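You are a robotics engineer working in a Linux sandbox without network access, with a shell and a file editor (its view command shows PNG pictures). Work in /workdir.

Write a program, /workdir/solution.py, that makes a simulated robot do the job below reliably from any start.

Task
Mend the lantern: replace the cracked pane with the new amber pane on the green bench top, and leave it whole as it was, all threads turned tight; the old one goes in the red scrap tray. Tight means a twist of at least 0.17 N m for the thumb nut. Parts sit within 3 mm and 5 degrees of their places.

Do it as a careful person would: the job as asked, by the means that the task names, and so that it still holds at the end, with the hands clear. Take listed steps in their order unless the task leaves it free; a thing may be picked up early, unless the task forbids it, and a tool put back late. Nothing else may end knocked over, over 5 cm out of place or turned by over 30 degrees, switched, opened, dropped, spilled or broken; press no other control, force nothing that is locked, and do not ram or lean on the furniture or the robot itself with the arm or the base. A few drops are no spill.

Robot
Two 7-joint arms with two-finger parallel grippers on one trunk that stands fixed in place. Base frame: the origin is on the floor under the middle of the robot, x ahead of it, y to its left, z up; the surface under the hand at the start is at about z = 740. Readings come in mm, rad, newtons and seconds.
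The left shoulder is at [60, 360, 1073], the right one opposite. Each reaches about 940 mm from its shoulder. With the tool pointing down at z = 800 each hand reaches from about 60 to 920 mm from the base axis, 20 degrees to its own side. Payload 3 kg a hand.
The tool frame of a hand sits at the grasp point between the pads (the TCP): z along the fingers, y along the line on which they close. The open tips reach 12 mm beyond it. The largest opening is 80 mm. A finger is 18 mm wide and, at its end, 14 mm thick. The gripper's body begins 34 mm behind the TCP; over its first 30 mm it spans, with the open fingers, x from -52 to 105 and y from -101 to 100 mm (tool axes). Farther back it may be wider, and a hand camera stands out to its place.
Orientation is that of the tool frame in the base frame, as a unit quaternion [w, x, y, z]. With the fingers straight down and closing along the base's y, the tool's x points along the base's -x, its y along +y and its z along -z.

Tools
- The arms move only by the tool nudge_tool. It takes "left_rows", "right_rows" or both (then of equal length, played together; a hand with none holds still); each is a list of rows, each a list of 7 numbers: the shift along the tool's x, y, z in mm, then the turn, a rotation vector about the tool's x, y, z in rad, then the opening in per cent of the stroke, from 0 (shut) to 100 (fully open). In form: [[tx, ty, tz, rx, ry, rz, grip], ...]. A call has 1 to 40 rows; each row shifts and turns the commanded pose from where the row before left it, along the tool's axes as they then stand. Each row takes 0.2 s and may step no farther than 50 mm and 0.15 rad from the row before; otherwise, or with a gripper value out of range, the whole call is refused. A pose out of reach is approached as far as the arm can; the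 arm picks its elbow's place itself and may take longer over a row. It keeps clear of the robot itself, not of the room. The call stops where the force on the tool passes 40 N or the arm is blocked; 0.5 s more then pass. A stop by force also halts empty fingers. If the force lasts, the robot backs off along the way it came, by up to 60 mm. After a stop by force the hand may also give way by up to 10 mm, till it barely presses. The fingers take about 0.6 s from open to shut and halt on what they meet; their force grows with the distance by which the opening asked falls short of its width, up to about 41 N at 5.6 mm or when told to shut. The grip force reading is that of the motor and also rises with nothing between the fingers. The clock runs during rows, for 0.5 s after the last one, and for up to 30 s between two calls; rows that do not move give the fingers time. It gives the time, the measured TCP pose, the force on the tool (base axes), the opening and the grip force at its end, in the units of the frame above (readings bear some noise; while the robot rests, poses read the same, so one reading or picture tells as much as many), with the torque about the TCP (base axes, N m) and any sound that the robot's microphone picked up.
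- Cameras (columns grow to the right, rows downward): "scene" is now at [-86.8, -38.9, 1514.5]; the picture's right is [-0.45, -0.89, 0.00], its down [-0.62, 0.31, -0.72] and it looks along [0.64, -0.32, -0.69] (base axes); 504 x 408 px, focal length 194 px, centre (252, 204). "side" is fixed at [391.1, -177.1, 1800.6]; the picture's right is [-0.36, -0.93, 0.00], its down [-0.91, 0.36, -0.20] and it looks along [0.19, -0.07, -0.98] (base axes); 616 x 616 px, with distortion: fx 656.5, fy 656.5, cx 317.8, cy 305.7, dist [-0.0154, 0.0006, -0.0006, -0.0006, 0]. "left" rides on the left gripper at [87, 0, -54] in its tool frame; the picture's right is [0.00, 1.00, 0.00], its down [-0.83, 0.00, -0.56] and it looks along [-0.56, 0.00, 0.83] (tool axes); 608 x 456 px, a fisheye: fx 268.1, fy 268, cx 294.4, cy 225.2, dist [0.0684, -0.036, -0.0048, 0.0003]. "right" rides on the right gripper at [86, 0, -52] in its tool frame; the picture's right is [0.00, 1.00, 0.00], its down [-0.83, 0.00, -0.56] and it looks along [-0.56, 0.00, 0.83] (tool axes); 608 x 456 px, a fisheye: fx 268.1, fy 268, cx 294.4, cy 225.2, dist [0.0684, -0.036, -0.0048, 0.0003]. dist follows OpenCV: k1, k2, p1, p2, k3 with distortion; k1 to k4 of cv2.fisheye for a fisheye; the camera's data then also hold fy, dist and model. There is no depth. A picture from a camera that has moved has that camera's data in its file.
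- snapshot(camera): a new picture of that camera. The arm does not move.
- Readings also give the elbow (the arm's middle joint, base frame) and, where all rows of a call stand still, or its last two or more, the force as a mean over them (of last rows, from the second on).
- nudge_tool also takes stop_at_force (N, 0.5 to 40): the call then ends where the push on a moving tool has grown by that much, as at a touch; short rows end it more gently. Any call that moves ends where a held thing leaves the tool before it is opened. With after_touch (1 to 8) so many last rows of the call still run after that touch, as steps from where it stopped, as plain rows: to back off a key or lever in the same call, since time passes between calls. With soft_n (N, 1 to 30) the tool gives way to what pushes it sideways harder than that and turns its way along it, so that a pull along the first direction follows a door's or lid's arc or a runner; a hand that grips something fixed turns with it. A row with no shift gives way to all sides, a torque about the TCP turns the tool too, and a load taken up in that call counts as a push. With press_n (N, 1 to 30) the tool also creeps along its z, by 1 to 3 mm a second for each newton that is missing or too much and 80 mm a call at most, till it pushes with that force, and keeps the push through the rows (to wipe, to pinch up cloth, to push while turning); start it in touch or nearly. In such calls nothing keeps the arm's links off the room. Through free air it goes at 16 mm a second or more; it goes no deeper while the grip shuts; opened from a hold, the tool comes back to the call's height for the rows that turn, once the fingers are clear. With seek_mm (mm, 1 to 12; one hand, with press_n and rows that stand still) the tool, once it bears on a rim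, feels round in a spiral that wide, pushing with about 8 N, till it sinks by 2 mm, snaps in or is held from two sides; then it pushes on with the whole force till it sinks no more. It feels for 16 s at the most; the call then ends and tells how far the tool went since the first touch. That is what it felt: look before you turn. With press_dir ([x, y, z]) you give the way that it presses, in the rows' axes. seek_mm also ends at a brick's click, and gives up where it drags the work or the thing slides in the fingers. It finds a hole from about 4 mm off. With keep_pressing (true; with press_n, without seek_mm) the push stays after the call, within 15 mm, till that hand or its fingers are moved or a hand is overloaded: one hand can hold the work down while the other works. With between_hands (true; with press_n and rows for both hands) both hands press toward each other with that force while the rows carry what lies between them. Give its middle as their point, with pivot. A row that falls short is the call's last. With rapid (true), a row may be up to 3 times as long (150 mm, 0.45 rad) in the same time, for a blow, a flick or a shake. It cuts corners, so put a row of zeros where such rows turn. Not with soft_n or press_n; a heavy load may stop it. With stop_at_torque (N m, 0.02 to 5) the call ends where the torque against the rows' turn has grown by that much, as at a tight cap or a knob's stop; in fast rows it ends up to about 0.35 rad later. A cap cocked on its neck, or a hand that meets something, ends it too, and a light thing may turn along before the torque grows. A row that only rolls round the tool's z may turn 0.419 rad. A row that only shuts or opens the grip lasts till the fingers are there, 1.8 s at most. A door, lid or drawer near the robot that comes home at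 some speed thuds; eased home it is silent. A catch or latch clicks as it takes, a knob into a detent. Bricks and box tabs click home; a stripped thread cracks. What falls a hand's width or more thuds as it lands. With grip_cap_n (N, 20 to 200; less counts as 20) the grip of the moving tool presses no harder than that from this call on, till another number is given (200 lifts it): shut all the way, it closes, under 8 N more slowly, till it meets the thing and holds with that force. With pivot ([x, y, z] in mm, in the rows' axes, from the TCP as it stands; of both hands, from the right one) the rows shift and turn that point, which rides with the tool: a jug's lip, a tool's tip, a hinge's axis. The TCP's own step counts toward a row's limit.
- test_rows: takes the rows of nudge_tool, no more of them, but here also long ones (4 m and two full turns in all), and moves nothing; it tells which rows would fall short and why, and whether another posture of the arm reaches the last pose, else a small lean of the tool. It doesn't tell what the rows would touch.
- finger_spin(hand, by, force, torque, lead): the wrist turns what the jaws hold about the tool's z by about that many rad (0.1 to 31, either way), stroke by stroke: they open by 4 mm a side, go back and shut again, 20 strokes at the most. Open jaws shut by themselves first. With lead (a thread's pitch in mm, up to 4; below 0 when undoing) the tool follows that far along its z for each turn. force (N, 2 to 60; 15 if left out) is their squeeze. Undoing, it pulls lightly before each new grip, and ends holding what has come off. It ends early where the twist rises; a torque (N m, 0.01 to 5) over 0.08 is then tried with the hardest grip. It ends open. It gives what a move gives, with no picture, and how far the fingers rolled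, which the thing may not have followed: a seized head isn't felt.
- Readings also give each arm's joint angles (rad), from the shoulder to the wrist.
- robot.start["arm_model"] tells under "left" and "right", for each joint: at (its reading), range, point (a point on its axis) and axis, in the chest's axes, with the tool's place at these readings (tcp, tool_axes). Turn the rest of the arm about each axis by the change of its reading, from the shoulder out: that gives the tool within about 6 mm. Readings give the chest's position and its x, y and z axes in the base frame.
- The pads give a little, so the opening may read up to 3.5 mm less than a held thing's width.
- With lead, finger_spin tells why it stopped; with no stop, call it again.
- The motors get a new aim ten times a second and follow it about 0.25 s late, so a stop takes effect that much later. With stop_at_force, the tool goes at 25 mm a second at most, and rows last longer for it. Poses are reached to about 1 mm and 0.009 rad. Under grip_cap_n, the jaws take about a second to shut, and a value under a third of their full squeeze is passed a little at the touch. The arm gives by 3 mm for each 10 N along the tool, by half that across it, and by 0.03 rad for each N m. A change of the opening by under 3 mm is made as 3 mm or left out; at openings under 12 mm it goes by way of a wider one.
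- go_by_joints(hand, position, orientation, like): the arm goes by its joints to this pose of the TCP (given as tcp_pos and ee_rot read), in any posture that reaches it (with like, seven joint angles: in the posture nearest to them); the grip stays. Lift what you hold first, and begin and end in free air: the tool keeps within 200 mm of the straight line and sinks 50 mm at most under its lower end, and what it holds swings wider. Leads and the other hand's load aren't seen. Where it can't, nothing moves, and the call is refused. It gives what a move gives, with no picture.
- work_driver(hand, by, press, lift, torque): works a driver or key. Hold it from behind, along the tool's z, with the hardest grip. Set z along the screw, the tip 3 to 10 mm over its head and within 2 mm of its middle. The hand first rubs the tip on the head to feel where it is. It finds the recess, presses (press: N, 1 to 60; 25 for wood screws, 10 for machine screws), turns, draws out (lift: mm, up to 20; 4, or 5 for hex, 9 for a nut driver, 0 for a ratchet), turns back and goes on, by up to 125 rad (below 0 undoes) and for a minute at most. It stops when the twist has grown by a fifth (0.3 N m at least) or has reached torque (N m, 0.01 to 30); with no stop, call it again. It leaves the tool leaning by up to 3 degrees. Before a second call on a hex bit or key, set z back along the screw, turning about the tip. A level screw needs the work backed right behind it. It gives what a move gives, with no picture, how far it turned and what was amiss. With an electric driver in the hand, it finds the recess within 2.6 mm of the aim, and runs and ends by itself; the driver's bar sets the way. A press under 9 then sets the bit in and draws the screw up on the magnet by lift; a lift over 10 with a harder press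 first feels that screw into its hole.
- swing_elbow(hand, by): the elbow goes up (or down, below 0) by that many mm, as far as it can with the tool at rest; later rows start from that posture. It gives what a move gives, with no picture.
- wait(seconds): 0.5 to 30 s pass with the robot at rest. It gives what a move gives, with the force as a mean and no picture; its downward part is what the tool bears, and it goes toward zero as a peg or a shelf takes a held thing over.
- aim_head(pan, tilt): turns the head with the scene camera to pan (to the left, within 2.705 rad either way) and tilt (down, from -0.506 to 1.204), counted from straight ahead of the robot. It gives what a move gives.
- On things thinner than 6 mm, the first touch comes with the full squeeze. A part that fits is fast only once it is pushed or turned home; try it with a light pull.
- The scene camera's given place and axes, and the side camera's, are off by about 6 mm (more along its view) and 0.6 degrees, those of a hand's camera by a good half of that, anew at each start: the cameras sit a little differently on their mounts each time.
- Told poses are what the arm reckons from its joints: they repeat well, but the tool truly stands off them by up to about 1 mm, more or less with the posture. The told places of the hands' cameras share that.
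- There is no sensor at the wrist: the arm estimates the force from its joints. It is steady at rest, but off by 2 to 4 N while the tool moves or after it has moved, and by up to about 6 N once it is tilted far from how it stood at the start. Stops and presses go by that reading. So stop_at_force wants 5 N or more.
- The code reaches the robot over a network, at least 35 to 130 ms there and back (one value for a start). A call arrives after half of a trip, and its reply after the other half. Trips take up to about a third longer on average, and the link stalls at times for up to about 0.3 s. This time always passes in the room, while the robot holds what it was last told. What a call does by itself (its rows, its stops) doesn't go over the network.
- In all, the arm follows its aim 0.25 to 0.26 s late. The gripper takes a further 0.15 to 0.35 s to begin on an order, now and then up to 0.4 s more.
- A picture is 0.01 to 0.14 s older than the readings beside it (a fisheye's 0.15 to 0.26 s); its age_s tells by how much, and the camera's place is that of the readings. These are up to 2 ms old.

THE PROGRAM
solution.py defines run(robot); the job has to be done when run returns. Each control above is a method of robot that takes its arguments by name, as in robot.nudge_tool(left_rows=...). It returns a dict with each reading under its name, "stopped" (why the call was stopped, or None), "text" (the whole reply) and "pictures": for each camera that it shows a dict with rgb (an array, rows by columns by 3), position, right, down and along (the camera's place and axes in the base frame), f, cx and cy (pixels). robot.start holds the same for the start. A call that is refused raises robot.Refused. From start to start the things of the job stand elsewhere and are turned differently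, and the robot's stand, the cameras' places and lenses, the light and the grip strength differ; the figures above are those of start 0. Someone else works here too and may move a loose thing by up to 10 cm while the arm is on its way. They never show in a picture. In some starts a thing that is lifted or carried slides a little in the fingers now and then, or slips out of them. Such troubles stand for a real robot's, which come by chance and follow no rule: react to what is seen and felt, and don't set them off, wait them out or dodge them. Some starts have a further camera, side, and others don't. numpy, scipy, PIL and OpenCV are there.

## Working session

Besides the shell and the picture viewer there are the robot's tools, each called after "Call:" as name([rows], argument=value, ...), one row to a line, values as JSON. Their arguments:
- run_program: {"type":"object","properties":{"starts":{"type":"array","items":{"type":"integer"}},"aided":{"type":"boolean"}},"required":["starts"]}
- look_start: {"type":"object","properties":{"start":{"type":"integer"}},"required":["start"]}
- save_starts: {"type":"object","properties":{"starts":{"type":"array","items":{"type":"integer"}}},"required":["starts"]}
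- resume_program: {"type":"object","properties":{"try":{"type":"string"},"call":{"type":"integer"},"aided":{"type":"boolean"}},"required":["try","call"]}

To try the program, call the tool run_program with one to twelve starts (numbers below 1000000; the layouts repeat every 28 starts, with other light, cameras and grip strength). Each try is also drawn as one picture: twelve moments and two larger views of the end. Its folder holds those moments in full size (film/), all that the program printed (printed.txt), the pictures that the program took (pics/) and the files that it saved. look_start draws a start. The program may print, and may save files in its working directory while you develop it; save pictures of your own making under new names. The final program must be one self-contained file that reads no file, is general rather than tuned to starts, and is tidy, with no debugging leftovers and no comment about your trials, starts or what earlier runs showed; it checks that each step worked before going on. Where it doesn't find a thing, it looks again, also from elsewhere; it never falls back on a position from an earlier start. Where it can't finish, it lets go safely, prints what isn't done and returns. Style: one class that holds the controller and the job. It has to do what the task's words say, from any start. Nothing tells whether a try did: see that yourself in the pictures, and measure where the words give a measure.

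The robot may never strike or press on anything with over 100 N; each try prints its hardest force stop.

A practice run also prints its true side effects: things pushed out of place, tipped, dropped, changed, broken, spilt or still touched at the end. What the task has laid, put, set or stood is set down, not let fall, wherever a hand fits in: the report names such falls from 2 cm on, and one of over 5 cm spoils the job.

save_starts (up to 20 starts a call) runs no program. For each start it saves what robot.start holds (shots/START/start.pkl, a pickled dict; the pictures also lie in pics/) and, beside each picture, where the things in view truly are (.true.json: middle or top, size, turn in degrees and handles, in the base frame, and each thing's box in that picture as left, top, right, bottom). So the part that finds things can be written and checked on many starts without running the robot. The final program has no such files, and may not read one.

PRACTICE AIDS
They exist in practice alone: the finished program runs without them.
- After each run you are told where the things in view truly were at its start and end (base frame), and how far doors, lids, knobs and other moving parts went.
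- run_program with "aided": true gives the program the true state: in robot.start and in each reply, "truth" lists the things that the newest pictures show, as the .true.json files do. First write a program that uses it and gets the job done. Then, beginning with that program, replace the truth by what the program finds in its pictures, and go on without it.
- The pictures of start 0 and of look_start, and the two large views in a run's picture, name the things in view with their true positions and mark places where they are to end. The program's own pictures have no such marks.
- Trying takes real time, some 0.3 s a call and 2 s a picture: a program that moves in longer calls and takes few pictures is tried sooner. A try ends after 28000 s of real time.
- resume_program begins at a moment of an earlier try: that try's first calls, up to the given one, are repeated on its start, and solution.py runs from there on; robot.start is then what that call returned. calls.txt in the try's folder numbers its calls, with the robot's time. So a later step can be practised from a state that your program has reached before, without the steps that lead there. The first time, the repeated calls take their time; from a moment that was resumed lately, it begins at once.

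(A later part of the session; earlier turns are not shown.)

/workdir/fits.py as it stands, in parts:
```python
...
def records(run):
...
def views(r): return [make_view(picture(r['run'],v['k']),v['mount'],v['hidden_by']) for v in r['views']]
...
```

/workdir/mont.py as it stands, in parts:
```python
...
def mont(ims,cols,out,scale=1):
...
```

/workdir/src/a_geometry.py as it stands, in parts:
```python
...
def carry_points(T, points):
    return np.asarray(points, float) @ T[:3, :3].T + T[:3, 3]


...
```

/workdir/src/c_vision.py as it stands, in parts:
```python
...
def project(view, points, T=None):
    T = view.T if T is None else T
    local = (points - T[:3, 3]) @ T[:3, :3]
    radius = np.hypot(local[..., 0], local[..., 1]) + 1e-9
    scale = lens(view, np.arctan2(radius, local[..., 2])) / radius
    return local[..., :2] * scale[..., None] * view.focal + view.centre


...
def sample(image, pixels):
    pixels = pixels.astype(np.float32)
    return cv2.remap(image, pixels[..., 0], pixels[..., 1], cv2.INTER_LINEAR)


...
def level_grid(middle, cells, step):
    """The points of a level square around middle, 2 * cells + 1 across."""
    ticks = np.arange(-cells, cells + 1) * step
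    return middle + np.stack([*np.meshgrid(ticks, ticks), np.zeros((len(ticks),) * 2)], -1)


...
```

```bash
cd /workdir; cat src/f_job.py; cat harness.py; cat stub.py
```

```text
    # ----------------------------------------------------------------------------- handling

    def hover(self, tool, height):
        """This pose raised by height; at the lantern till all is above its top, as it may have been moved."""
        if gap(tool, self.lantern.T) < 2 * WALL:
            moving = [thing(fingers(0), tool)] + ([thing(self.held.solids, tool @ self.hold)] if self.held else [])
            height = max(height, outline([self.lantern])[:, 2].max() + 20 - outline(moving)[:, 2].min())
        return raised(tool, height)

    def choose_grasp(self, part):
        """A pose of the tool on the part; for a loose one such that it can be brought to its place."""
        T = self.where(part)
        if part.kind == "nut" and tilt_of(T) > 0.3:
            return self.lying_grasp(part)
        goals = [T] if part.seated or part.kind == "nut" else [self.lantern.T @ part.home @ pose(turn=yaw * UP) for yaw in (0, np.pi)]
        grasp = self.best_of([(G, [T @ G, goal @ G]) for G in part.grasps for goal in goals])
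        if grasp is None and part.kind == "pane":
            grasp = self.best_of([(G, [T @ G, raised(T @ G, 35)]) for G in LEANING_GRASPS])
        if grasp is None:
            raise RuntimeError(f"{part.name} is out of reach")
        return grasp

    def lying_grasp(self, nut):
        """A grasp across a nut that has fallen over, with the hand leaning far toward its head."""
        place = at_height(nut.T @ pose((0, 0, 14.5)), outline([nut])[:, 2].min() + 17)[:3, 3]
        yaws = [bearing(nut.T[:3, 2])] if tilt_of(nut.T) < 2.7 else np.arange(0, 6.2, np.pi / 6)
        for lean in LEANS[::-1]:
            poses = [pose(place, lean * heading(yaw + np.pi / 2)) @ tool_down((0, 0, 0), yaw + turn)
                     for yaw in yaws for turn in (0, np.pi)]
            rooms = self.rooms(poses, nut.opening, self.things(but=nut))
            tool = self.best_of([(T, [T, raised(T, 35)]) for T, room in zip(poses, rooms) if room > 1])
            if tool is not None:
                return inverse(nut.T) @ tool
        raise RuntimeError(f"{nut.name} lies out of reach")

    def take(self, part):
        """Close the fingers on the part."""
        for _ in range(6):
            grasp = self.choose_grasp(part)
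            self.opening = part.opening
            self.travel(self.hover(self.where(part) @ grasp, 35))
            if not self.locate(self.lantern if part.seated else part):
                continue
            target = self.where(part) @ grasp
            self.align(raised(target, 26))
            if self.descend(target, step=5) < 2.5:
                hold = inverse(self.tool()) @ self.where(part)
                self.set_opening(0)
                if abs(self.read("gripper_width") - part.width) < 3.6:
                    self.held, self.hold = part, pose((hold[0, 3], inverse(grasp)[1, 3], hold[2, 3]))
                    self.hold[:3, :3] = inverse(grasp)[:3, :3]
                    return
                self.set_opening(part.opening)
            self.move(raised(target, 35))
        raise RuntimeError(f"{part.name} can't be grasped")

    def lift(self):
        """Draw the held part straight up, clear of where it stood."""
        part = self.held
        part.solids, part.seated = KINDS[part.kind]["solids"], False
        self.assemble()
        if not self.move(self.hover(self.aim, 36), step=8):
            raise RuntimeError(f"{part.name} is stuck")

    def let_go(self, seated=False):
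        part, self.held = self.held, None
        part.T, part.seated = self.tool() @ self.hold, seated
        self.assemble()
        self.set_opening(part.opening)
        self.move(raised(self.aim, 35), step=20, rest=4)

    def bare_spots(self, part):
        """Poses for the part on bare bench; those with enough room and near the lantern come first."""
        free = self.bare.copy()
        booked = [thing(other.solids, other.spot) for other in self.parts
                  if other is not part and other.spot is not None]
        for item in self.things() + booked:
            cv2.fillConvexPoly(free, footprint(item, self.cells[0, 0]), 0)
        clearance = cv2.distanceTransform(np.pad(free, 1), cv2.DIST_L2, 5)[1:-1, 1:-1] * CELL
        places, spots = self.cells[::4, ::4], []
        remoteness = (np.linalg.norm(places - self.lantern.T[:3, 3], axis=-1)
                      + np.maximum(np.linalg.norm((places - self.shoulder)[..., :2], axis=-1), 600))
        for yaw in np.arange(0, part.period, np.pi / 12):
            shape = np.zeros((49, 49), np.uint8)
            cv2.fillConvexPoly(shape, footprint(thing(part.solids, upright(0, 0, 0, yaw)), -24 * CELL), 1)
            room = cv2.erode(clearance, shape)[::4, ::4]
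            merit = 8 * np.minimum(room, self.leeway) - remoteness
            spots += [(m, place, yaw) for m, place in zip(merit[room > 14], places[room > 14])]
        return (upright(*place, yaw) for _, place, yaw in sorted(spots, key=lambda spot: -spot[0]))

    def plan_parking(self):
        """Book places for the two big parts, so that the nuts are put elsewhere."""
        for self.leeway in (36, 24, 15):
            self.roof.spot = self.frame.spot = None
            for part in (self.roof, self.frame):
                part.spot = next((T for T in self.bare_spots(part) if self.usable([T @ G for G in part.grasps], 20)), None)
            if self.frame.spot is not None:
                return
        raise RuntimeError("there is no room on the bench for the lantern's parts")

    def set_down(self, choose):
        """Bring the held part down on the first bare spot for which choose gives a tool pose."""
        tries = 0
        for spot in self.bare_spots(self.held):
            goal = choose(spot)
            if goal is None or self.route(raised(goal, 30)) is None:
                continue
            resting = goal @ self.hold
            self.travel(raised(goal, 30))
            self.check_hold(self.look())
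            goal = resting @ inverse(self.hold)
            self.descend(raised(goal, 8), step=5)
            if self.descend(raised(goal, -4)) < 8 + self.unseen_slide():
                return
            self.move(raised(goal, 30))
            cv2.fillConvexPoly(self.bare, footprint(thing(self.held.solids, resting), self.cells[0, 0]), 0)
            tries += 1
            if tries == 4:
                break
        raise RuntimeError(f"there is no place to put {self.held.name}")

    def unseen_slide(self):
        """How far the held part may hang lower than it is thought to."""
        return 22 if self.held.kind == "pane" else 3

    def park(self):
        part = self.held
        self.set_down(lambda spot: self.carry_pose(spot, part.period, 18))
        part.spot = None
        self.let_go()
        self.locate(part)

    def stand_up(self, nut):
        """Set a nut that has fallen over down again, as nearly upright as the hand can lean, till it stands."""
        def choose(spot):
            leaning = sorted((tool_down((0, 0, 0), 0) @ pose(turn=(0, lean, 0)) for lean in LEANS),
                             key=lambda T: tilt_of(T @ self.hold))
            for T in leaning[:8]:
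                T = raised(T, -outline([thing(NUT, T @ self.hold)])[:, 2].min())
                poses = [spot @ upright(0, 0, 0, yaw) @ T for yaw in np.arange(0, 6.2, np.pi / 6)]
                tool = self.best_of([(T, [T, raised(T, 35)]) for T in poses])
                if tool is not None:
                    return tool
            return None

        for _ in range(5):
            if nut.seated or tilt_of(nut.T) < 0.3:
                return
            self.take(nut)
            self.lift()
            self.set_down(choose)
            self.let_go()
            self.find(nut)
        raise RuntimeError(f"{nut.name} can't be stood up")

    def regrasp(self):
        """Stand the held pane on the bench, and shift the fingers round it to the middle of its top."""
        pane = self.held
        grasp = min(pane.grasps, key=lambda G: np.linalg.norm(turn_between(G, inverse(self.hold))))

        def choose(spot):
            poses = [spot, spot @ upright(0, 0, 0, np.pi)]
            T = self.best_of([(T, [T @ grasp, T @ inverse(self.hold)]) for T in poses], 25)
            return None if T is None else T @ inverse(self.hold)

        self.set_down(choose)
        target = at_height(self.tool() @ self.hold, BENCH) @ grasp
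        self.held = None
        self.set_opening(12.5)
        self.move(target, step=6, rest=1)
        self.held, self.hold = pane, inverse(grasp)
        self.play([target] * 4, [0] * 4)
        standing = at_height(self.tool() @ self.hold, BENCH)
        self.hold = inverse(self.tool()) @ standing @ pose((pane_shift(self.look(), standing), 0, 0))
        self.lift()

    def seat(self, rise=0.0):
        """Lower the held part into its place in the lantern, or to rise above it."""
        part, failures = self.held, 0
        for _ in range(10):
            period = part.period if part.kind == "nut" else np.pi
            goal = self.carry_pose(self.lantern.T @ raised(part.home, rise), period)
            if goal is None:
                raise RuntimeError(f"{part.name} can't be brought to its place")
            self.travel(self.hover(goal, part.depth + 20))
            view = self.look()
            self.check_hold(view)
            if not self.locate(self.lantern, view):
                continue
            T, yaw = self.lantern.T @ raised(part.home, rise), yaw_of(self.tool() @ self.hold)
            goal = upright(*T[:3, 3], yaw - (part.kind != "nut") * wrapped(yaw - yaw_of(T), np.pi)) @ inverse(self.hold)
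            self.align(raised(goal, part.depth + 6 + self.unseen_slide()))
            if self.lower(goal, part.depth):
                return
            self.move(at_height(self.aim, goal[2, 3] + part.depth + 6 + self.unseen_slide()), step=8)
            failures += 1
            if part.kind == "pane" and failures % 2 == 0:
                self.regrasp()
        raise RuntimeError(f"{part.name} doesn't go into its place")

    def lower(self, goal, depth):
        """Lower the held part by depth into goal, feeling for the way in if it bears on a rim."""
        entered = raised(goal, max(depth - 7, -1))
        if self.descend(entered) > 3:
            self.play([self.aim] * 3, press_n=8, seek_mm=4)
            if self.tool()[2, 3] > entered[2, 3] + 3:
                return False
            goal = at_height(self.aim, goal[2, 3])
        if self.aim[2, 3] > goal[2, 3] + 8:
            self.descend(raised(goal, 5), step=5)
        return self.descend(raised(goal, -2)) < 1.5 + self.unseen_slide()

    def lay_in_tray(self):
        """Lean the held pane over the tray's floor, set its foot down and let it sink on a finger."""
        pane = self.held
        for _ in range(4):
            options = []
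            for yaw in yaw_of(self.tray.T) + np.arange(0, 2 * np.pi, np.pi / 12):
                for back, turn in ((42, 0), (42, np.pi), (28, 0), (28, np.pi)):
                    foot = upright(*self.tray.T[:2, 3], BENCH + 5.5, yaw) @ pose((0, back, 0), (0.66, 0, 0))
                    goal = foot @ upright(0, 0, 0, turn) @ inverse(self.hold)
                    options.append(((goal, -heading(yaw + np.pi / 2)), [goal, raised(goal, 40)]))
            choice = self.best_of(options, 3)
            if choice is None:
                raise RuntimeError("the scrap tray is out of reach")
            goal, away = choice
            before = self.tray.T
            self.travel(raised(goal, 40))
            if self.locate(self.tray):
                goal = self.tray.T @ inverse(before) @ goal
                self.descend(raised(goal, 8), step=5)
                if self.descend(raised(goal, -4)) < self.unseen_slide():
                    break
                self.move(raised(goal, 40))
        else:
            raise RuntimeError("the cracked pane doesn't go into the tray")
        self.held = pane.T = None
        self.move(raised(self.aim, 1))
        for width in (12, 24, 40, 60, 80):
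            self.set_opening(width)
        self.move(shifted(self.aim, 5 * away - 4 * UP), step=3)
        self.move(shifted(self.aim, 12 * away), step=3, rest=1)
        self.move(raised(self.aim, 60), step=20, rest=4)

    # --------------------------------------------------------------------------------- nuts

    def stroke_range(self, place):
        """The longest run of rolls through which the hand has room at this place."""
        rolls = np.arange(*EASY_ROLLS, 0.05)
        tall = [item for item in self.things() if item is not self.lantern]
        free = np.array([*self.rooms([tool_down(place, self.yaw_for(place, roll)) for roll in rolls], things=tall)]) > 12
        edges = np.flatnonzero(np.diff(np.r_[0, free, 0])).reshape(-1, 2)
        first, last = max(edges, key=lambda run: run[1] - run[0], default=(0, 0))
        if last - first < 6:
            raise RuntimeError("there is no room to turn a nut")
        return sorted(self.yaw_for(place, rolls[[first, last - 1]]))

    def yaw(self, T):
        return self.yaw_for(T[:3, 3], self.attitude(T)[1])

    def rolling(self, place, first, last, rise=0.0):
        """The poses of a roll about the tool's own axis, from one yaw to another."""
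        shares = np.linspace(0, 1, int(abs(last - first) / 0.4) + 2)[1:]
        return [tool_down(place + rise * share * UP, first + (last - first) * share) for share in shares]

    def grip_anew(self, place, yaw, then=()):
        """Open, roll the hand back to yaw, close it on the nut with the TCP at place and go on through then."""
        eased, now, above = at_height(self.aim, self.tool()[2, 3]), self.yaw(self.aim), place + 2 * UP
        back = [eased, tool_down(above, now), *self.rolling(above, now, yaw)]
        if not self.play([eased] + back, [0] + [self.held.opening] * len(back)):
            raise RuntimeError("the hand met something beside a nut")
        self.aim = self.tool()
        self.play([tool_down(place, yaw)] * 2 + list(then), [self.held.opening] + [0] * (1 + len(then)))

    def unscrew(self):
        nut = self.held
        place = self.where(nut)[:3, 3] + NUT_GRIP * UP
        low, high = self.stroke_range(place)
        turns = 0.0
        for needed in THREAD / PITCH + np.array([0.6, 2.0, 4.0]):
            while turns < needed:
                more = min((high - low) / (2 * np.pi), needed - turns + 0.01)
                before, after = np.minimum(THREAD, np.array([turns, turns + more]) * PITCH)
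                start = place + before * UP
                self.grip_anew(start, low, self.rolling(start, low, low + more * 2 * np.pi, after - before))
                turns += more
            self.hold = inverse(tool_down((0, 0, self.tool()[2, 3] - self.where(nut)[2, 3] - THREAD), 0))
            if self.comes_off():
                return
        raise RuntimeError("a thumb nut doesn't come off")

    def comes_off(self):
        """Raise the nut a little. If the lantern rises with it, lower it again."""
        start = self.aim
        self.held.seated = False
        self.assemble()
        self.move(raised(start, 6), step=3, rest=4)
        found = fit(self.lantern, [self.look()], self.things(but=self.lantern), (5, 5, 4, 0.04, 0.04, 0.1))
        self.held.seated = True
        if (found.T @ self.held.home)[2, 3] < self.where(self.held)[2, 3] + 2.5:
            return True
        self.move(start, step=2)
        return False

    def screw_down(self):
        """Run the nut down its stud, and then pull it round bit by bit till it is tight.

        One reading of the twist tells little, and its offset is learnt while the nut runs freely.
        The nut is tight once two grips have slipped on it with the readings over TIGHT, or once it
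        drags the pressed-down lantern round, which takes clearly more than that."""
        place = at_height(self.tool() @ self.hold, BENCH + SEAT["nut"] + NUT_GRIP)[:3, 3]
        low, high = self.stroke_range(place)
        turns, spent, wary, slips, idle, twists = 0.0, True, 0, 0, [], []
        while turns < THREAD / PITCH + 2:
            if spent:
                self.grip_anew(place + max(0, THREAD - turns * PITCH) * UP, high)
            before, to_go = self.yaw(self.aim), (THREAD / PITCH - 0.15 - turns) * 2 * np.pi
            if to_go > PULL and wary <= 0:
                wary = 0 if self.press_round(min(before - low, to_go), stop_at_torque=0.4) else 12
                idle += [] if wary else [self.read("moment")[2]]
            else:
                self.press_round(PULL)
                wary -= 1
                twists.append(self.read("moment")[2] - np.median(idle or 0))
            sunk = self.tool()[2, 3] < place[2] - 1.8
            slips += sunk and sum(twists[-6:]) > 6 * TIGHT
            if slips == 2 or (sum(twists[-1:]) > TIGHT / 2 and self.dragged(place) > 0.4 * PULL):
                return
            turns += (before - self.yaw(self.aim)) / (2 * np.pi)
            spent = sunk or self.yaw(self.aim) - low < PULL
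        raise RuntimeError("a thumb nut doesn't get tight")

    def press_round(self, angle, **options):
        """Turn the held nut clockwise, pressing on it."""
        yaw = self.yaw(self.aim)
        return self.play(self.rolling(self.aim[:3, 3], yaw, yaw - angle), press_n=10, **options)

    def dragged(self, place):
        """How far the lantern has turned clockwise round the stud at place since it was last seen."""
        view, last = self.look(), self.lantern.T
        guesses = [pose(place, -angle * UP) @ pose(-place) @ last for angle in np.arange(0, 0.6, 0.04)]
        fits = [fit(thing(self.lantern.solids, T), [view], play=(1, 1, 0, 0, 0, 0.02), reaches=(6, 2)) for T in guesses]
        found = max(fits, key=lambda found: found.count)
        if found.share > 0.35:
            self.lantern.T = found.T
        return turn_between(self.lantern.T, last)[2]

    # -------------------------------------------------------------------------------- steps

    def persist(self, step):
        """Do the step; if its part slips out of the fingers, find that and begin again."""
        for _ in range(4):
            try:
                return step()
            except Slipped:
                self.recover()
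        raise RuntimeError("a part keeps slipping out of the fingers")

    def recover(self):
        """Find where the part that has left the fingers has come to rest."""
        part, self.held = self.held, None
        part.T, part.seated = self.tool() @ self.hold, False
        self.assemble()
        self.opening = part.opening
        self.move(self.hover(self.aim, 50), rest=8)
        if part is self.old_pane and gap(part.T, self.tray.T) < 100 and self.tray_holds_pane():
            part.T = None
            return
        self.find(part)
        if part.kind == "pane":
            part.seated = gap(part.T, self.rack.T) > 20
            part.solids = PANE if part.seated else PANE + RACK
            self.assemble()

    def take_off(self, part):
        if part.kind == "nut":
            self.stand_up(part)
        if not self.parked(part):
            self.take(part)
            if part.kind == "nut" and part.seated:
                self.unscrew()
            self.lift()
            self.park()

    def scrap_old_pane(self):
        if self.old_pane.seated:
            self.take(self.old_pane)
            self.lift()
            self.lay_in_tray()
            if not self.tray_holds_pane():
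                raise RuntimeError("the cracked pane can't be seen in the tray")

    def put_on(self, part):
        if part.seated:
            return
        if part.kind == "nut":
            self.stand_up(part)
        self.take(part)
        self.lift()
        if part.kind == "pane" and self.hold[2, 2] > -0.997:
            self.regrasp()
        self.seat(THREAD if part.kind == "nut" else 0)
        if part.kind == "nut":
            self.screw_down()
        self.let_go(seated=True)
        self.locate(self.lantern)

    def steps(self):
        first, second = self.nuts
        return [("find the things", self.take_stock),
                ("take off the first nut", lambda: self.take_off(first)),
                ("take off the second nut", lambda: self.take_off(second)),
                ("take off the roof", lambda: self.take_off(self.roof)),
                ("take off the frame", lambda: self.take_off(self.frame)),
                ("put the cracked pane in the tray", self.scrap_old_pane),
                ("put in the new pane", lambda: self.put_on(self.new_pane)),
                ("put on the frame", lambda: self.put_on(self.frame)),
                ("put on the roof", lambda: self.put_on(self.roof)),
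                ("screw on the first nut", lambda: self.put_on(second)),
                ("screw on the second nut", lambda: self.put_on(first)),
                ("draw back", self.draw_back)]

    def draw_back(self):
        self.opening = 80.0
        self.travel(tool_down((350, -330 * self.side, BENCH + 380), np.pi))

    def give_up(self):
        """Leave the held part where it is borne, on the bench or in the tray, and draw back."""
        try:
            if self.held and (self.held.seated or self.read("contact_force")[2] > 5):
                self.let_go()
            elif self.held:
                self.lay_in_tray() if self.held.kind == "pane" else self.park()
            self.move(self.hover(self.aim, 40), stop_at_force=10)
            self.draw_back()
        except (RuntimeError, self.robot.Refused) as trouble:
            print(f"The arm stays where it is: {trouble}.")

    def mend(self):
        steps = self.steps()
        for number, (_, step) in enumerate(steps):
            try:
                self.persist(step)
            except (RuntimeError, self.robot.Refused) as trouble:
                print(f"Stopped: {trouble}. Not done: {', '.join(name for name, _ in steps[number:])}.")
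                self.give_up()
                return
        print("The lantern is mended.")


def run(robot):
    LanternMender(robot).mend()
"""dev harness: logging + checkpoints around core.LanternMender"""
import sys,os,pickle,time,json,traceback,builtins
sys.path.insert(0,'/workdir')
import numpy as np, core
from core import *
np.set_printoptions(suppress=True,precision=2,linewidth=250)
LOG=None;QUIET=[]
def log(*a):
    global LOG
    if LOG is None: LOG=open('log.txt','w')
    print(*a,file=LOG,flush=True)
class Proxy:
    def __init__(s,r,n0=0):
        s.r=r;s.n=n0;s.t=r.start.get('time_s',0);s.start=r.start;s.Refused=r.Refused;s.truth=r.start.get('truth',[]);s.m=None;s.snaps=0;s.verbose=True
    def heldlog(s):
        m=s.m;T=m.tool()@m.hold;h={'nut':11,'roof':24,'frame':7,'pane':43.5}[m.held.kind];c=carry_points(T,(0,0,h))
        t=min([t for t in s.truth if m.held.kind in t['name']] or [None],key=lambda t:t and np.linalg.norm(np.array(t['centre'])-c))
        if t:
            d=(np.array(t['centre'])-c)
            if np.linalg.norm(d)>3.5: log('    HELD off',d,'tilt',t['tilt'],round(np.degrees(tilt_of(T))))
    def __getattr__(s,name):
        f=getattr(s.r,name)
        def g(**k):
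            o=f(**k);s.n+=1;s.t=o.get('time_s',s.t)
            if name=='snapshot': s.snaps+=1;s.truth=o.get('truth',[]);s.m and s.m.held and s.heldlog();log(f'  #{s.n} snap',*[f"[{t['name']} {t['centre']} yaw{t['yaw']} tilt{t['tilt']}]" for t in s.truth if t.get('tilt',0)>2 and not(s.m and s.m.held and s.m.held.kind in t['name'])])
            else:
                h=s.m.hand if s.m else 'right'
                extra=[l.replace('the force on the tool changed by as much as was asked','force').replace('; the commanded pose','|').split('|')[0].replace('stopped in ','').replace(' (right hand)','').replace(' (left hand)','')[:150] for l in o['text'].split('\n') if l and not l.startswith(('left','right','time_s','chest','head'))]
                rows=k.get(h+'_rows',[])
                opt={a:b for a,b in k.items() if not a.endswith('_rows')}
                if h+'_tcp_pos' in o: log(f"  #{s.n} [{s.t:.0f}] {name if name!='nudge_tool' else len(rows)} {opt or ''} p{o[h+'_tcp_pos']} F{o[h+'_contact_force']} Mz{o[h+'_moment'][2]} w{o[h+'_gripper_width']} q7 {o[h+'_joint angles'][6]}",*extra)
            return o
        return g
def fmt(T): return f"({T[0,3]:.1f},{T[1,3]:.1f},{T[2,3]:.1f} yaw{np.degrees(yaw_of(T)):.1f} tilt{np.degrees(np.arccos(min(1,abs(T[2,2])))):.1f})"
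def install(m,P):
    f0=core.fit;BUSY=[0];mv=core.make_view;REC=open('fits.pkl','wb')
    def make_view(*a,**k):
        v=mv(*a,**k);v.k=P.snaps;v.n=P.n;return v
    core.make_view=make_view
    def fit(item,views,*a,**k):
        if BUSY[0]:
            return f0(item,views,*a,**k)
        if k.get('reaches')==(6,2): 
            r=f0(item,views,*a,**k);QUIET.append(f'{r.count}/{r.share:.2f}');return r
        rec=dict(item=thing(item.solids,item.T),views=[dict(k=v.k,n=v.n,mount=inverse(v.told)@v.T,hidden_by=v.hidden_by) for v in views],a=a,k=k,truth=P.truth,hand=m.hand)
        r=f0(item,views,*a,**k);rec['r']=r;pickle.dump(rec,REC);REC.flush();c=carry_points(r.T,np.mean([np.min([s.middle-s.half for s in item.solids[:1]],0),np.max([s.middle+s.half for s in item.solids[:1]],0)],0))
        T=[t for t in P.truth if 'centre' in t];tt=''
        want={id(NUT):'nut',id(ROOF):'roof',id(FRAME):'frame',id(TRAY):'tray'}.get(id(item.solids),'pane' if item.solids[0] is PANE[0] else 'white lantern')
        T=[t for t in T if want in t['name']]
        if T:
            t=min(T,key=lambda t:np.linalg.norm(np.array(t['centre'])-c))
            top=carry_points(r.T,[0,0,t['size'][2]/2]);tt=f" err{top-np.array(t['centre'])} {np.degrees(wrapped(yaw_of(r.T)-np.radians(t['yaw']),np.pi/2)):.1f} tilt{t['tilt']}"
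        log(f"    fit {want} {len(views)}v share {r.share:.2f} n{r.count} {fmt(r.T)} moved{r.T[:3,3]-item.T[:3,3]}{tt}")
        return r
    core.fit=fit
    s0=core.search
    def search(*a,**k):
        r=s0(*a,**k);log('    search',a[1][0][0],*[f'{s:.2f}@{T[0,3]:.0f},{T[1,3]:.0f},{T[2,3]:.0f}/{np.degrees(yaw_of(T)):.0f}' for s,T in r]);return r
    core.search=search
    p0=core.pane_shift
    def ps(v,T):
        r=p0(v,T);t=min([t for t in P.truth if t['name']=='amber pane'] or [dict(centre=[0,0,0])],key=lambda t:np.linalg.norm(np.array(t['centre'])-T[:3,3]));log('    pane_shift',r,'true',carry_points(inverse(T),t['centre']));return r
    core.pane_shift=ps
    c0=core.crack_share
    def crack(*a):
        r=c0(*a)
        if r>=0: log("    crack",fmt(a[1]),round(r,3))
        return r
    core.crack_share=crack
    b0=LanternMender.best_fit
    def best_fit(self,item,views,guesses,**k):
        BUSY[0]=len(guesses)>3;r=b0(self,item,views,guesses,**k)
        if BUSY[0]: log('    best of',len(guesses),f'{len(views)}v',f'{r.share:.2f}',r.count,r.count and fmt(r.T),r.count and r.T[:3,2],[(t['centre'],t['yaw'],t['tilt']) for t in P.truth if getattr(item,'kind','?') in t['name']])
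        BUSY[0]=0;return r
    LanternMender.best_fit=best_fit
    for name in 'find take lift let_go park regrasp seat lower lay_in_tray unscrew screw_down dragged stroke_range comes_off check_hold calibrate'.split()+EXTRA:
        def wrap(name,f):
            def g(self,*a,**k):
                name=='dragged' or log(f' > {name}',*[getattr(x,'name','') for x in a]);r=f(self,*a,**k)
                if name=='check_hold': log('    hold',self.hold[:3,3],Rotation.from_matrix(self.hold[:3,:3]@np.diag([1,-1,-1])).as_rotvec().round(3).tolist())
                elif name=='dragged': log(f' < dragged {r:.3f}',*QUIET[:6],[t['yaw'] for t in P.truth if t['name']=='white lantern']);QUIET.clear()
                elif r is not None and name!='calibrate': log(f' < {name}',r)
                return r
            return g
        if hasattr(LanternMender,name): setattr(LanternMender,name,wrap(name,getattr(LanternMender,name)))
EXTRA=['recover','stand_up','give_up','tray_holds_pane']
def run(robot,resume=None,until=None,before=None):
    first=0
    if resume:
        ck=pickle.load(open(resume,'rb'));P=Proxy(robot,ck['n']);P.start=ck['start']
        m=LanternMender.__new__(LanternMender);m.__dict__.update(ck['vars']);m.robot=P;first=ck['step']
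    else:
        P=Proxy(robot);m=LanternMender(P)
    P.m=m;install(m,P)
    if before: before(m)
    all_steps=m.steps;t0=time.time()
    def steps():
        out=[]
        for k,(name,f) in enumerate(all_steps()):
            if k<first or (until is not None and k>until): continue
            def g(k=k,name=name,f=f):
                log(f'== step {k} {name} call {P.n} t {P.t:.0f} real {time.time()-t0:.0f} cpu {time.process_time():.0f}')
                v={a:b for a,b in vars(m).items() if a not in('robot','steps')}
                pickle.dump(dict(vars=v,n=P.n,step=k,start={a:b for a,b in P.start.items() if a!='pictures'}),open(f'ck{k}.pkl','wb'))
                try: f()
                except BaseException as e:
                    log('EXC',repr(e),*[f.name for f in traceback.extract_tb(e.__traceback__) if f.name not in('g','<lambda>')]);raise
            out.append((name,g))
        return out
    m.steps=steps
    m.mend()
    log(f'== end call {P.n} t {P.t:.0f} real {time.time()-t0:.0f} cpu {time.process_time():.0f}')
import sys;sys.path.insert(0,"/workdir")
import harness
def run(robot):
    harness.run(robot)
```

```bash
cd /workdir; ./build.sh; cp core.py solution.py; python -c "import solution"; cat t31.py; cat t32.py; cat sm.py; cat lg.sh; cat ed.py
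```

```text
from t30 import *
def bench_of(m):
    middle, sides, angle = cv2.minAreaRect(m.cells[cv2.erode(m.bare, np.ones((7, 7))) > 0][:, :2].astype(np.float32))
    return thing([solid('bench',(-sides[0]/2-12,sides[0]/2+12),(-sides[1]/2-12,sides[1]/2+12),(-30,0))],upright(*middle,BENCH,np.radians(angle)))
def fixup(x):
    for it in x:
        for s in it.solids:
            if s.material==8 and s.half.max()<120: s.material=9
    return x
def case(run,k,name,ns):
    m=restore(run,k);part=getattr(m,name);part.seated=False;part.solids=KINDS[part.kind]['solids'];m.assemble()
    m.fixtures=[thing(BOARD if f.solids[0].half[0]<300 else ROOM_WALL,f.T) for f in m.fixtures]
    V={}
    for r in records(run):
        for v in r['views']:
            if v['n'] in ns and v['n'] not in V: V[v['n']]=make_view(picture(run,v['k']),v['mount'],[thing(PALM+fingers(part.opening),v['hidden_by'][0].T)])
    return m,part,list(V.values())
if __name__=='__main__':
    m,part,V=case('035_start3',4,'frame',(124,126,128,130));print(len(V))
    things=m.things(but=part)+[bench_of(m)];ims=[]
    for v in V: t=time.time();print(np.round(sightings(v,part.solids,things)),time.time()-t)
    place=sightings(V[-1],part.solids,things)[0]
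    polls=[poll_around(v,part.solids,things,place) for v in V]
    for seed in range(6):
        t=time.time();T=tumbled_pose(part.solids,polls,place,BENCH,seed);vs=votes_for(thing(part.solids,T),polls)
        f=fit(thing(part.solids,T),V,things[:-1],LOOSE);v2=votes_for(thing(part.solids,f.T),polls)
        print(f'{time.time()-t:.1f}s',carry_points(T,(0,0,7)),np.degrees(tilt_of(T)).round(),vs.sum(),len(vs),'fit',carry_points(f.T,(0,0,7)),np.degrees(tilt_of(f.T)).round(),round(f.share,2),f.count,v2.sum(),len(v2))
    for v in V:
        im=overlay(v,thing(part.solids,f.T),things,k=1,outline=True);ims.append(im)
    mont(ims,2,'my/m.png')
from t31 import *
def votemap(v,solids,things):
    H,W=v.rgb.shape[:2];px=np.stack(np.meshgrid(np.arange(0,W,1.0),np.arange(0,H,1.0)),-1)
    p=poll(v,solids,things,px);x=p.votes.reshape(H,W);im=np.clip(v.rgb*1.3,0,255).astype(np.uint8)
    im[x>0.1]=(255,0,255);im[np.abs(x)<=0.1]//=3;return im
if __name__=='__main__':
    m,part,V=case('035_start3',4,'frame',(124,126,128,130))
    things=m.things(but=part)+[bench_of(m)]
    T=tumbled_pose(part.solids,[poll_around(v,part.solids,things,np.array([367,-147,745.])) for v in V],np.array([367,-147,745.]),BENCH,1);T=fit(thing(part.solids,T),V,things[:-1],LOOSE).T
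    for v in V:
        H,W=v.rgb.shape[:2];px=np.stack(np.meshgrid(np.arange(0,W,1.0),np.arange(0,H,1.0)),-1).reshape(-1,2)
        d,mat,_=cast(v.T[:3,3],rays_through(v,px),[thing(part.solids,T),*things,*v.hidden_by]);k=cv2.erode((mat==2).reshape(H,W).astype(np.uint8),np.ones((5,5)))>0
        if k.sum()<20: continue
        c=v.rgb[k]+8;print(k.sum(),np.percentile(np.log(c[:,0]/c[:,1]),[5,25,50,75,95]),np.percentile(np.log(c[:,2]/c[:,1]),[5,25,50,75,95]),np.percentile(c.mean(1)-8,[5,50,95]))
    mont([votemap(v,part.solids,things) for v in (V[0],V[3])],2,'my/m.png')
"""summary of anomalies in runs"""
import sys,glob,re
for f in sorted(glob.glob(f'/workdir/runs/{sys.argv[1]}_*/log.txt'),key=lambda f:int(f.split('start')[1].split('/')[0])):
    out=[];step=None;n=0;stops=0
    for l in open(f):
        if l.startswith('== step'): step=l.split()[2]
        m=re.match(r'  #(\d+)',l)
        if m: n=m.group(1)
        if l.startswith('EXC'): out.append(f'{step}#{n}:'+l[4:70].strip().replace('RuntimeError',''))
        elif 'HELD off' in l: out.append(f'{step}#{n}:'+re.sub(r' +',' ',l.strip()[5:]))
        elif l.startswith(' > find'): out.append(f'{step}#{n}:find')
        elif 'seek_mm' in l: out.append(f'{step}#{n}:seek')
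        elif '< lower False' in l: out.append(f'{step}#{n}:lowerF')
        elif '< comes_off False' in l: out.append(f'{step}#{n}:stuck')
        elif '< tray_holds_pane False' in l: out.append(f'{step}#{n}:trayF')
        m=re.search(r'stops so far: (\d+), the hardest at (\d+)',l)
        if m and int(m.group(1))>stops: stops=int(m.group(1));out.append(f'{step}#{n}:STOP{m.group(2)}')
        m=re.search(r'F\[(.*?)\]',l)
        if m and 'press_n' not in l and max(abs(float(x)) for x in m.group(1).split(','))>14: out.append(f'{step}#{n}:F{m.group(1)}')
    print(f.split('/')[-2][4:],' | '.join(out[:int(sys.argv[2]) if len(sys.argv)>2 else 9]),len(out) if len(out)>9 else '')
#!/bin/bash
# lg.sh run_start from_step [to_step]
awk -v a="== step $2 " -v b="== step ${3:-99} " 'index($0,a){p=1} index($0,b){p=0} p' runs/$1/log.txt | sed "s/ \[cracked pane [^]]*\] [^]]*\]//" | grep -v '^  File\|^    [a-z_. =]*(\|^ *[~^]*$\|^Traceback\|^    try' | sed "s/{'stop_at_force': 6}/SF/; s/yaw//; s/ tilt0.0//; s/ tilt0$//" | cut -c1-${W:-200}
def sub(path,old,new,count=1):
    p='/workdir/src/'+path;s=open(p).read()
    assert s.count(old)>=1,(path,old[:60])
    assert count!=1 or s.count(old)==1,('many',path,old[:60])
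    open(p,'w').write(s.replace(old,new))
def block(path,start,end,new):
    p='/workdir/src/'+path;s=open(p).read()
    i=s.index(start);j=s.index(end,i+1) if end else len(s)
    open(p,'w').write(s[:i]+new+s[j:])
```

Call:
run_program(starts=[26,27])

```text
start 26: the program ran to its end; ended at 720 s after 403 calls; force stops 0; side effects: none; picture: runs/044_start26/film.png
truly, at the start (base frame, mm): white lantern middle [591.0, 123.0, 807.0], turned -80.0 degrees; amber pane middle [582.0, 175.0, 795.0], turned 10.0 degrees; amber pane middle [599.0, 72.0, 795.0], turned 10.0 degrees; amber pane middle [866.0, -60.0, 791.0], turned -45.0 degrees; lantern frame middle [591.0, 123.0, 847.0], turned -80.0 degrees; lantern roof middle [591.0, 123.0, 878.0], turned -80.0 degrees; thumb nut middle [531.0, 166.0, 871.0], turned -80.0 degrees; thumb nut middle [650.0, 81.0, 871.0], turned -80.0 degrees; cracked pane middle [539.0, 115.0, 795.0], turned -80.0 degrees; red scrap tray top [718.0, -108.0, 744.0], turned 179.0 degrees; leaflet middle [667.0, 392.0, 885.0], turned -49.0 degrees; red scrap tray middle [718.0, -108.0, 752.0], turned 179.0 degrees; light switch rocker middle [520.0, 662.0, 1193.0], turned to 7.0 degrees (shut -7.0, open 7.0)
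truly, at the end (base frame, mm): white lantern middle [595.0, 125.0, 807.0], turned -83.0 degrees; amber pane middle [588.0, 177.0, 795.0], turned 7.0 degrees; amber pane middle [601.0, 73.0, 795.0], turned 7.0 degrees; amber pane middle [543.0, 119.0, 795.0], turned -83.0 degrees; lantern frame middle [595.0, 125.0, 847.0], turned 97.0 degrees; lantern roof middle [595.0, 125.0, 878.0], turned -83.0 degrees; thumb nut middle [537.0, 171.0, 871.0], turned 27.0 degrees; thumb nut middle [653.0, 80.0, 871.0], turned 30.0 degrees; cracked pane middle [719.0, -105.0, 746.0], turned -16.0 degrees; red scrap tray top [719.0, -105.0, 744.0], turned 179.0 degrees; leaflet middle [667.0, 392.0, 885.0], turned -49.0 degrees
truly, parts that move: light switch rocker turns from -7 (shut) to 7 (open) degrees: 7 at the start, 7 to 7 on the way, 7 at the end
The lantern is mended.

start 27: the program ran to its end; ended at 791 s after 447 calls; force stops 0; side effects: none; picture: runs/044_start27/film.png
truly, at the start (base frame, mm): white lantern middle [586.0, -203.0, 807.0], turned -22.0 degrees; amber pane middle [605.0, -155.0, 795.0], turned -22.0 degrees; amber pane middle [538.0, -184.0, 795.0], turned 68.0 degrees; amber pane middle [620.0, -505.0, 791.0], turned -90.0 degrees; lantern frame middle [586.0, -203.0, 847.0], turned -22.0 degrees; lantern roof middle [586.0, -203.0, 878.0], turned -22.0 degrees; thumb nut middle [518.0, -232.0, 871.0], turned -22.0 degrees; thumb nut middle [654.0, -174.0, 871.0], turned -22.0 degrees; cracked pane middle [566.0, -251.0, 795.0], turned -22.0 degrees; red scrap tray top [484.0, -415.0, 744.0], turned 152.0 degrees; red scrap tray middle [484.0, -415.0, 752.0], turned 152.0 degrees; leaflet middle [784.0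, -89.0, 885.0], turned -92.0 degrees
truly, at the end (base frame, mm): white lantern middle [590.0, -200.0, 807.0], turned -24.0 degrees; amber pane middle [611.0, -152.0, 795.0], turned -24.0 degrees; amber pane middle [542.0, -179.0, 795.0], turned 66.0 degrees; amber pane middle [569.0, -248.0, 795.0], turned -24.0 degrees; lantern frame middle [589.0, -201.0, 847.0], turned -24.0 degrees; lantern roof middle [590.0, -200.0, 878.0], turned -24.0 degrees; thumb nut middle [521.0, -227.0, 871.0], turned -4.0 degrees; thumb nut middle [658.0, -174.0, 871.0], turned 148.0 degrees; cracked pane middle [483.0, -413.0, 746.0], turned -13.0 degrees; red scrap tray top [483.0, -419.0, 744.0], turned 152.0 degrees; red scrap tray middle [483.0, -419.0, 752.0], turned 152.0 degrees
The lantern is mended.
```

```bash
cd /workdir; cp solution.py fallback_044.py; cp stub.py solution.py; cat fits.py; cat t15.py | head -30; cat t30.py | head -20; cat dv.py; cat xp.py; python -c "import scipy;print(scipy.__version__)"
```

```text
from dv import *
import json,glob
from PIL import Image
def records(run):
    f=open(f'/workdir/runs/{run}/fits.pkl','rb');R=[]
    while True:
        try: R.append(pickle.load(f))
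        except EOFError: break
    for r in R:
        r['run']=run;s=r['item'].solids
        r['kind']={0:'?',1:'roof',2:'frame',3:'lantern',4:'pane',5:'nut',6:'tray'}[s[0].material]
    return R
def files(run):
    return sorted([f for f in glob.glob(f'/workdir/runs/{run}/pics/*.png') if not f.split('/')[-1].startswith('000')],key=lambda f:int(f.split('/')[-1].split('_')[0]))
def picture(run,k):
    f=files(run)[k-1];j=json.load(open(f[:-4]+'.json'));j['rgb']=np.array(Image.open(f).convert('RGB'));return j
def views(r): return [make_view(picture(r['run'],v['k']),v['mount'],v['hidden_by']) for v in r['views']]
def others(r): return r['a'][0] if r['a'] else r['k'].get('others',())
from fits import *
import sys
def restore(run,k):
    ck=pickle.load(open(f'/workdir/runs/{run}/ck{k}.pkl','rb'));m=LanternMender.__new__(LanternMender);m.__dict__.update(ck['vars']);return m
def draw(m,extra=()):
    im=np.zeros((560,480,3),np.uint8);c=m.lantern.T[:2,3]
    f=lambda p:(int((p[0]-100)/2),int(280-(p[1]-(150 if c[1]>0 else -200))/2))
    for p,r in m.spots: cv2.circle(im,f(p),4,(0,int(min(255,r*2)),0) if r<106 else (0,255,255),-1)
    for p in outline(m.things()+list(extra)): cv2.circle(im,f(p),1,(255,80,80),-1)
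    return im
if __name__=='__main__':
    mont([draw(restore(f'024_start{s}',3)) for s in (3,9,12,22)],4,'my/m.png')
from t15 import *
def top(m,extra=(),S=2.0):
    im=np.zeros((480,420,3),np.uint8);c=m.lantern.T[:2,3];y0=150 if c[1]>0 else -200
    f=lambda p:(int((p[0]-20)/2.4),int(240-(p[1]-y0)/2.4))
    for p in m.cells[m.bare>0][::2]:
        x,y=f(p)
        if 0<=x<420 and 0<=y<480: im[y,x]=(0,130,0)
    for p in outline(m.things()+list(extra)): cv2.circle(im,f(p),0,(255,200,200),-1)
    for s in (360,-360): cv2.circle(im,f((60,s)),30,(200,200,255),1)
    cv2.circle(im,f(m.shoulder),5,(255,255,0),-1)
    return im
if __name__=='__main__':
    ims=[]
    for s in (2,3,4,5,7,10,12,13,15,18,19,25):
        try: m=restore(f'035_start{s}',6)
        except: m=restore(f'035_start{s}',4)
        im=top(m);cv2.putText(im,str(s),(5,20),0,.7,(255,255,255));ims.append(im)
    mont(ims,4,'my/m.png')
import pickle,sys,time
sys.path.insert(0,'/workdir')
from core import *
from mont import mont
np.set_printoptions(suppress=True,precision=3,linewidth=200)
def toolpose(o,h):
    q=o[h+'_ee_rot'];T=np.eye(4);T[:3,:3]=Rotation.from_quat([*q[1:],q[0]]).as_matrix();T[:3,3]=o[h+'_tcp_pos'];return T
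def lview(l,h,mount=np.eye(4)):
    return make_view(l['pic'],mount,[thing(PALM+fingers(l['o'][h+'_gripper_width']),toolpose(l['o'],h))])
def tpose(t):
    return upright(*t['centre'][:2],t['centre'][2]-t['size'][2]/2,np.radians(t['yaw']))
def tget(truth,name): return [t for t in truth if t['name']==name and 'centre' in t]
def overlay(view,item,others=(),k=2,reach=2,crop=None,outline=False):
    im=cv2.resize(np.clip(view.rgb*1.3,0,255).astype(np.uint8),None,fx=k,fy=k,interpolation=cv2.INTER_CUBIC)
    if outline:
        H,W=im.shape[:2];px=(np.stack(np.meshgrid(np.arange(W),np.arange(H)),-1).reshape(-1,2)+.5)/k-.5
        d,m,t=cast(view.T[:3,3],rays_through(view,px),[item,*others,*view.hidden_by]);lab=(m*2+t).reshape(H,W)
        e=(lab!=np.roll(lab,1,0))|(lab!=np.roll(lab,1,1));im[e]=(0,255,255)
    else:
        pts,px,n,w=find_edges(view,item,others,reach)
        if len(pts):
            q=project(view,carry_points(item.T,pts));e=np.abs(((q-px)*n).sum(1))
            for a,b,ww,ee in zip(q,px,w,e):
                c=(0,0,255) if ww<=0 else (0,255,0) if ee<.5 else (255,255,0) if ee<1 else (255,0,0)
                cv2.circle(im,tuple(int(v) for v in np.round((a+.5)*k-.5)),1,c,-1)
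    if crop is not None:
        c=project(view,carry_points(item.T,[0,0,crop[0]]))*k;r=crop[1]*k
        im=cv2.getRectSubPix(im,(2*r,2*r),(float(round(c[0])),float(round(c[1]))))
    return im
def walls(skip=None):
    out=[]
    for k,(x,y) in enumerate([(0,-52),(52,0),(0,52),(-52,0)]):
        if k!=skip: out.append(solid('amber',(-42,42) if x==0 else (x-2.5,x+2.5),(-42,42) if y==0 else (y-2.5,y+2.5),(12,99)))
    return out
CLOSED=BODY+walls()+moved(FRAME,pose((0,0,100)))+moved(ROOF,pose((0,0,114)))+sum([moved(NUT,pose((x,y,120))) for x,y in STUDS],[])
import sys;sys.path.insert(0,"/workdir")
import harness
from harness import *
def go(robot,ck,fn):
    def before(m):
        m.steps=lambda:[('x',lambda:fn(m))]*(int(ck.split('ck')[-1][:-4])+1)
    harness.run(robot,resume='/workdir/runs/'+ck,before=before)
def truth(m,name,near):
    T=[t for t in m.robot.truth if t['name']==name and 'centre' in t]
    return min(T,key=lambda t:np.linalg.norm(np.array(t['centre'])-near)) if T else None
def sync(m):
    m.state=m.robot.r.start;m.aim=m.tool();m.opening=min(80,m.read('gripper_width'))
def show(m,*names):
    m.look();log('   TRUE',*[f"[{t['name']} {t['centre']} {t['yaw']} {t['tilt']}]" for t in m.robot.truth if t['name'] in names and 'centre' in t and (t['name']!='amber pane' or abs(t['centre'][2]-795)>0 or gap(pose(t['centre']),m.lantern.T)>60)])
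def drag(m,c,yaw0,g,yaw1):
    c=np.array(c,float);turn=wrapped(yaw1-yaw0,np.pi)
    T=tool_down(c+14.5*UP,min(yaw0+QUARTERS,key=lambda y:abs(m.attitude(tool_down(c,y+turn/2))[1]+0.7)));m.opening=56
    m.travel(raised(T,25));m.descend(raised(T,-2))
    m.play([m.aim]*3,press_n=8)
    m.move(pose((*g[:2],0),turn*UP)@pose(-c*(1,1,0))@m.aim,step=8,press_n=8)
    m.move(raised(m.aim,60),rest=3);show(m,'amber pane')
    t=truth(m,'amber pane',g);return t['centre'],np.radians(t['yaw'])
def drop_at(m,T):
    p=m.held
    m.travel(m.carry_pose(T,np.pi));m.move(m.aim@pose(turn=(0.15,0,0)),rest=2)
    m.held=None;p.T=None;m.set_opening(40);m.move(raised(m.aim,60),rest=5);show(m,'amber pane')
    t=truth(m,'amber pane',T[:3,3]);return t['centre'],np.radians(t['yaw'])
def pivot(m,F,name,slide,w=60,a=0.08):
    m.opening=w
    def at(y,z,turn):
        return F@pose((0,y,z),(-a,0,0))@pose((0,-w/2,12.2))@tool_down((0,0,0),turn)
    turn=min((0,np.pi),key=lambda t:abs(m.attitude(at(90,2,t))[1]+0.7))
    m.travel(raised(at(98,1.6,turn),20));m.descend(at(98,-2,turn))
    z0=m.tool()[2,3]-at(98,0,turn)[2,3]+0.4
    m.move(at(98,z0,turn),rest=1);m.move(at(85,z0,turn),step=2,rest=1);show(m,'amber pane',name)
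    for b,c in ((0,0.2),(0.2,0.6),(0.6,1.0),(1.0,1.3),(1.3,1.66)):
        th=np.linspace(b,c,9)[1:]
        ps=[at(85*np.cos(t)+(5-z0)*np.sin(t)-slide*min(t,1.1),z0*np.cos(t)+(87-1.5*min(t,1))*np.sin(t),turn) for t in th]
        m.play(ps+ps[-1:]);show(m,'amber pane',name)
    m.move(raised(m.aim,20),step=2,rest=3);show(m,'amber pane',name)
def starts(m,name,trials,near):
    for a,w,fwd,pre in trials:
        t=truth(m,'amber pane',near[:3,3])
        F=upright(*t['centre'][:2],BENCH,yaw_of(near)+wrapped(np.radians(t['yaw'])-yaw_of(near),np.pi))@pose((0,-43.5,0))
        m.opening=w
        def at(y,z,turn):
            return F@pose((0,y,z),(-a,0,0))@pose((0,-w/2 if w else 12,12.2))@tool_down((0,0,0),turn)
        turn=min((0,np.pi),key=lambda t:abs(m.attitude(at(90,2,t))[1]+0.7))
        m.move(raised(at(95,1.6,turn),40),rest=2);m.move(raised(at(95,1.6,turn),15),rest=2);m.descend(at(95,-2,turn))
        z0=m.tool()[2,3]-at(95,0,turn)[2,3]+0.3;log('z0',z0,a,w,fwd,pre)
        m.move(at(95,z0,turn),rest=1);m.move(at(87-pre,z0,turn),step=2,rest=1);show(m,'amber pane',name)
        m.move(at(87-pre-fwd,z0+8,turn),step=1.5,rest=1);show(m,'amber pane',name)
        m.move(at(87-pre-fwd,z0,turn),step=3,rest=1);m.move(at(95,z0+3,turn),step=3,rest=1);m.move(raised(m.aim,40));show(m,'amber pane',name)
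1.16.1
```

```bash
cd /workdir; cat > t33.py <<'E'
from fits import *
ims=[]
for run in ('035_start2','035_start12','035_start25'):
  for kind,z in (('roof',6),('frame',14)):
    R=[r for r in records(run) if r['kind']==kind and r['item'].T[2,3]<745 and r['r'].share>0.5]
    r=R[0];v=views(r)[0];T=r['r'].T
    g=carry_points(T,level_grid(z*UP,150,0.5));ims.append(np.clip(sample(v.rgb,project(v,g))*2,0,255).astype(np.uint8))
mont(ims,3,'my/m.png')
E
python t33.py
```

```text
(no output)
```

View /workdir/my/m.png

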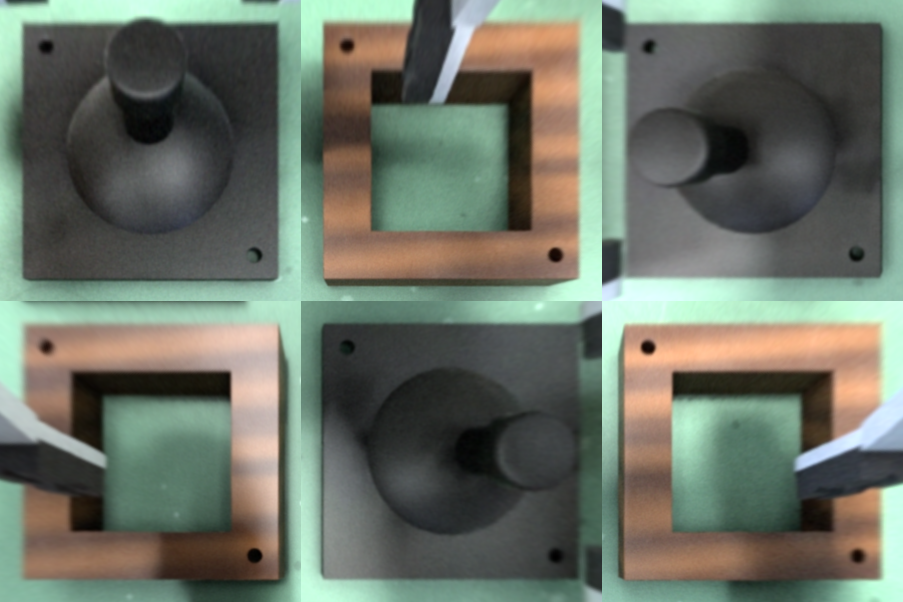

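```bash
cd /workdir; grep -rh "test_rows" runs/*/log.txt | cut -c1-400 | sort | uniq -c | sort -rn | head -5; grep -rh -i "fall short\|falls short" runs/*/printed.txt runs/*/log.txt 2>/dev/null | cut -c1-420 | head -6; grep -rl "test_rows" runs/*/calls.txt | head
```

```text
{'stopped': None, 'text': 'right hand would fall short: row 2, 3 (row 2: the arm is stretched; short by 211.0 mm and 0.0 rad; no clear posture reaches the last pose from here)', 'right hand would fall short': 'row 2, 3 (row 2: the arm is stretched; short by 211.0 mm and 0.0 rad; no clear posture reaches the last pose from here)', 'pictures': {}}
Stopped: the arm falls short of where it has to go. Not done: take off the frame, put the cracked pane in the tray, put in the new pane, put on the frame, put on the roof, screw on the first nut, screw on the second nut, draw back.
Stopped: the arm falls short of where it has to go. Not done: put in the new pane, put on the frame, put on the roof, screw on the first nut, screw on the second nut, draw back.
0.45 -2.9 15 280 222 ['right hand would fall short: row 23, 24 (row 23: joint 3, 7 at its end (1 is at the shoulder); short by 9.0 mm and 0.07 rad; another posture of the arm reaches the last pose)']
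    raise RuntimeError("the arm falls short of where it has to go")
RuntimeError: the arm falls short of where it has to go
runs/020_start0/calls.txt
runs/025_start7/calls.txt
runs/031_start9/calls.txt
runs/036_start7/calls.txt
```

```bash
cd /workdir; grep -h -i "row" runs/020_start0/printed.txt runs/025_start7/printed.txt runs/031_start9/printed.txt runs/036_start7/printed.txt runs/036_start7/log.txt runs/031_start9/log.txt runs/025_start7/log.txt 2>/dev/null| grep -v "row [0-9]" | cut -c1-250 | head -5;  cat runs/036_start7/printed.txt | cut -c1-250 | head -12; grep -h "test_rows" runs/036_start7/calls.txt | head -3
```

```text
{'stopped': None, 'text': 'every row is in reach', 'every row is in reach': '', 'pictures': {}}
-700 0 1.5707963267948966 316 0.48 every row is in reach
-700 0 -1.5707963267948966 316 -2.67 every row is in reach
-700 0.6 1.5707963267948966 411 -0.12 every row is in reach
-700 -0.6 1.5707963267948966 261 1.08 every row is in reach
The lantern is mended.
182 397.2 s test_rows
183 397.2 s test_rows
184 397.3 s test_rows
```

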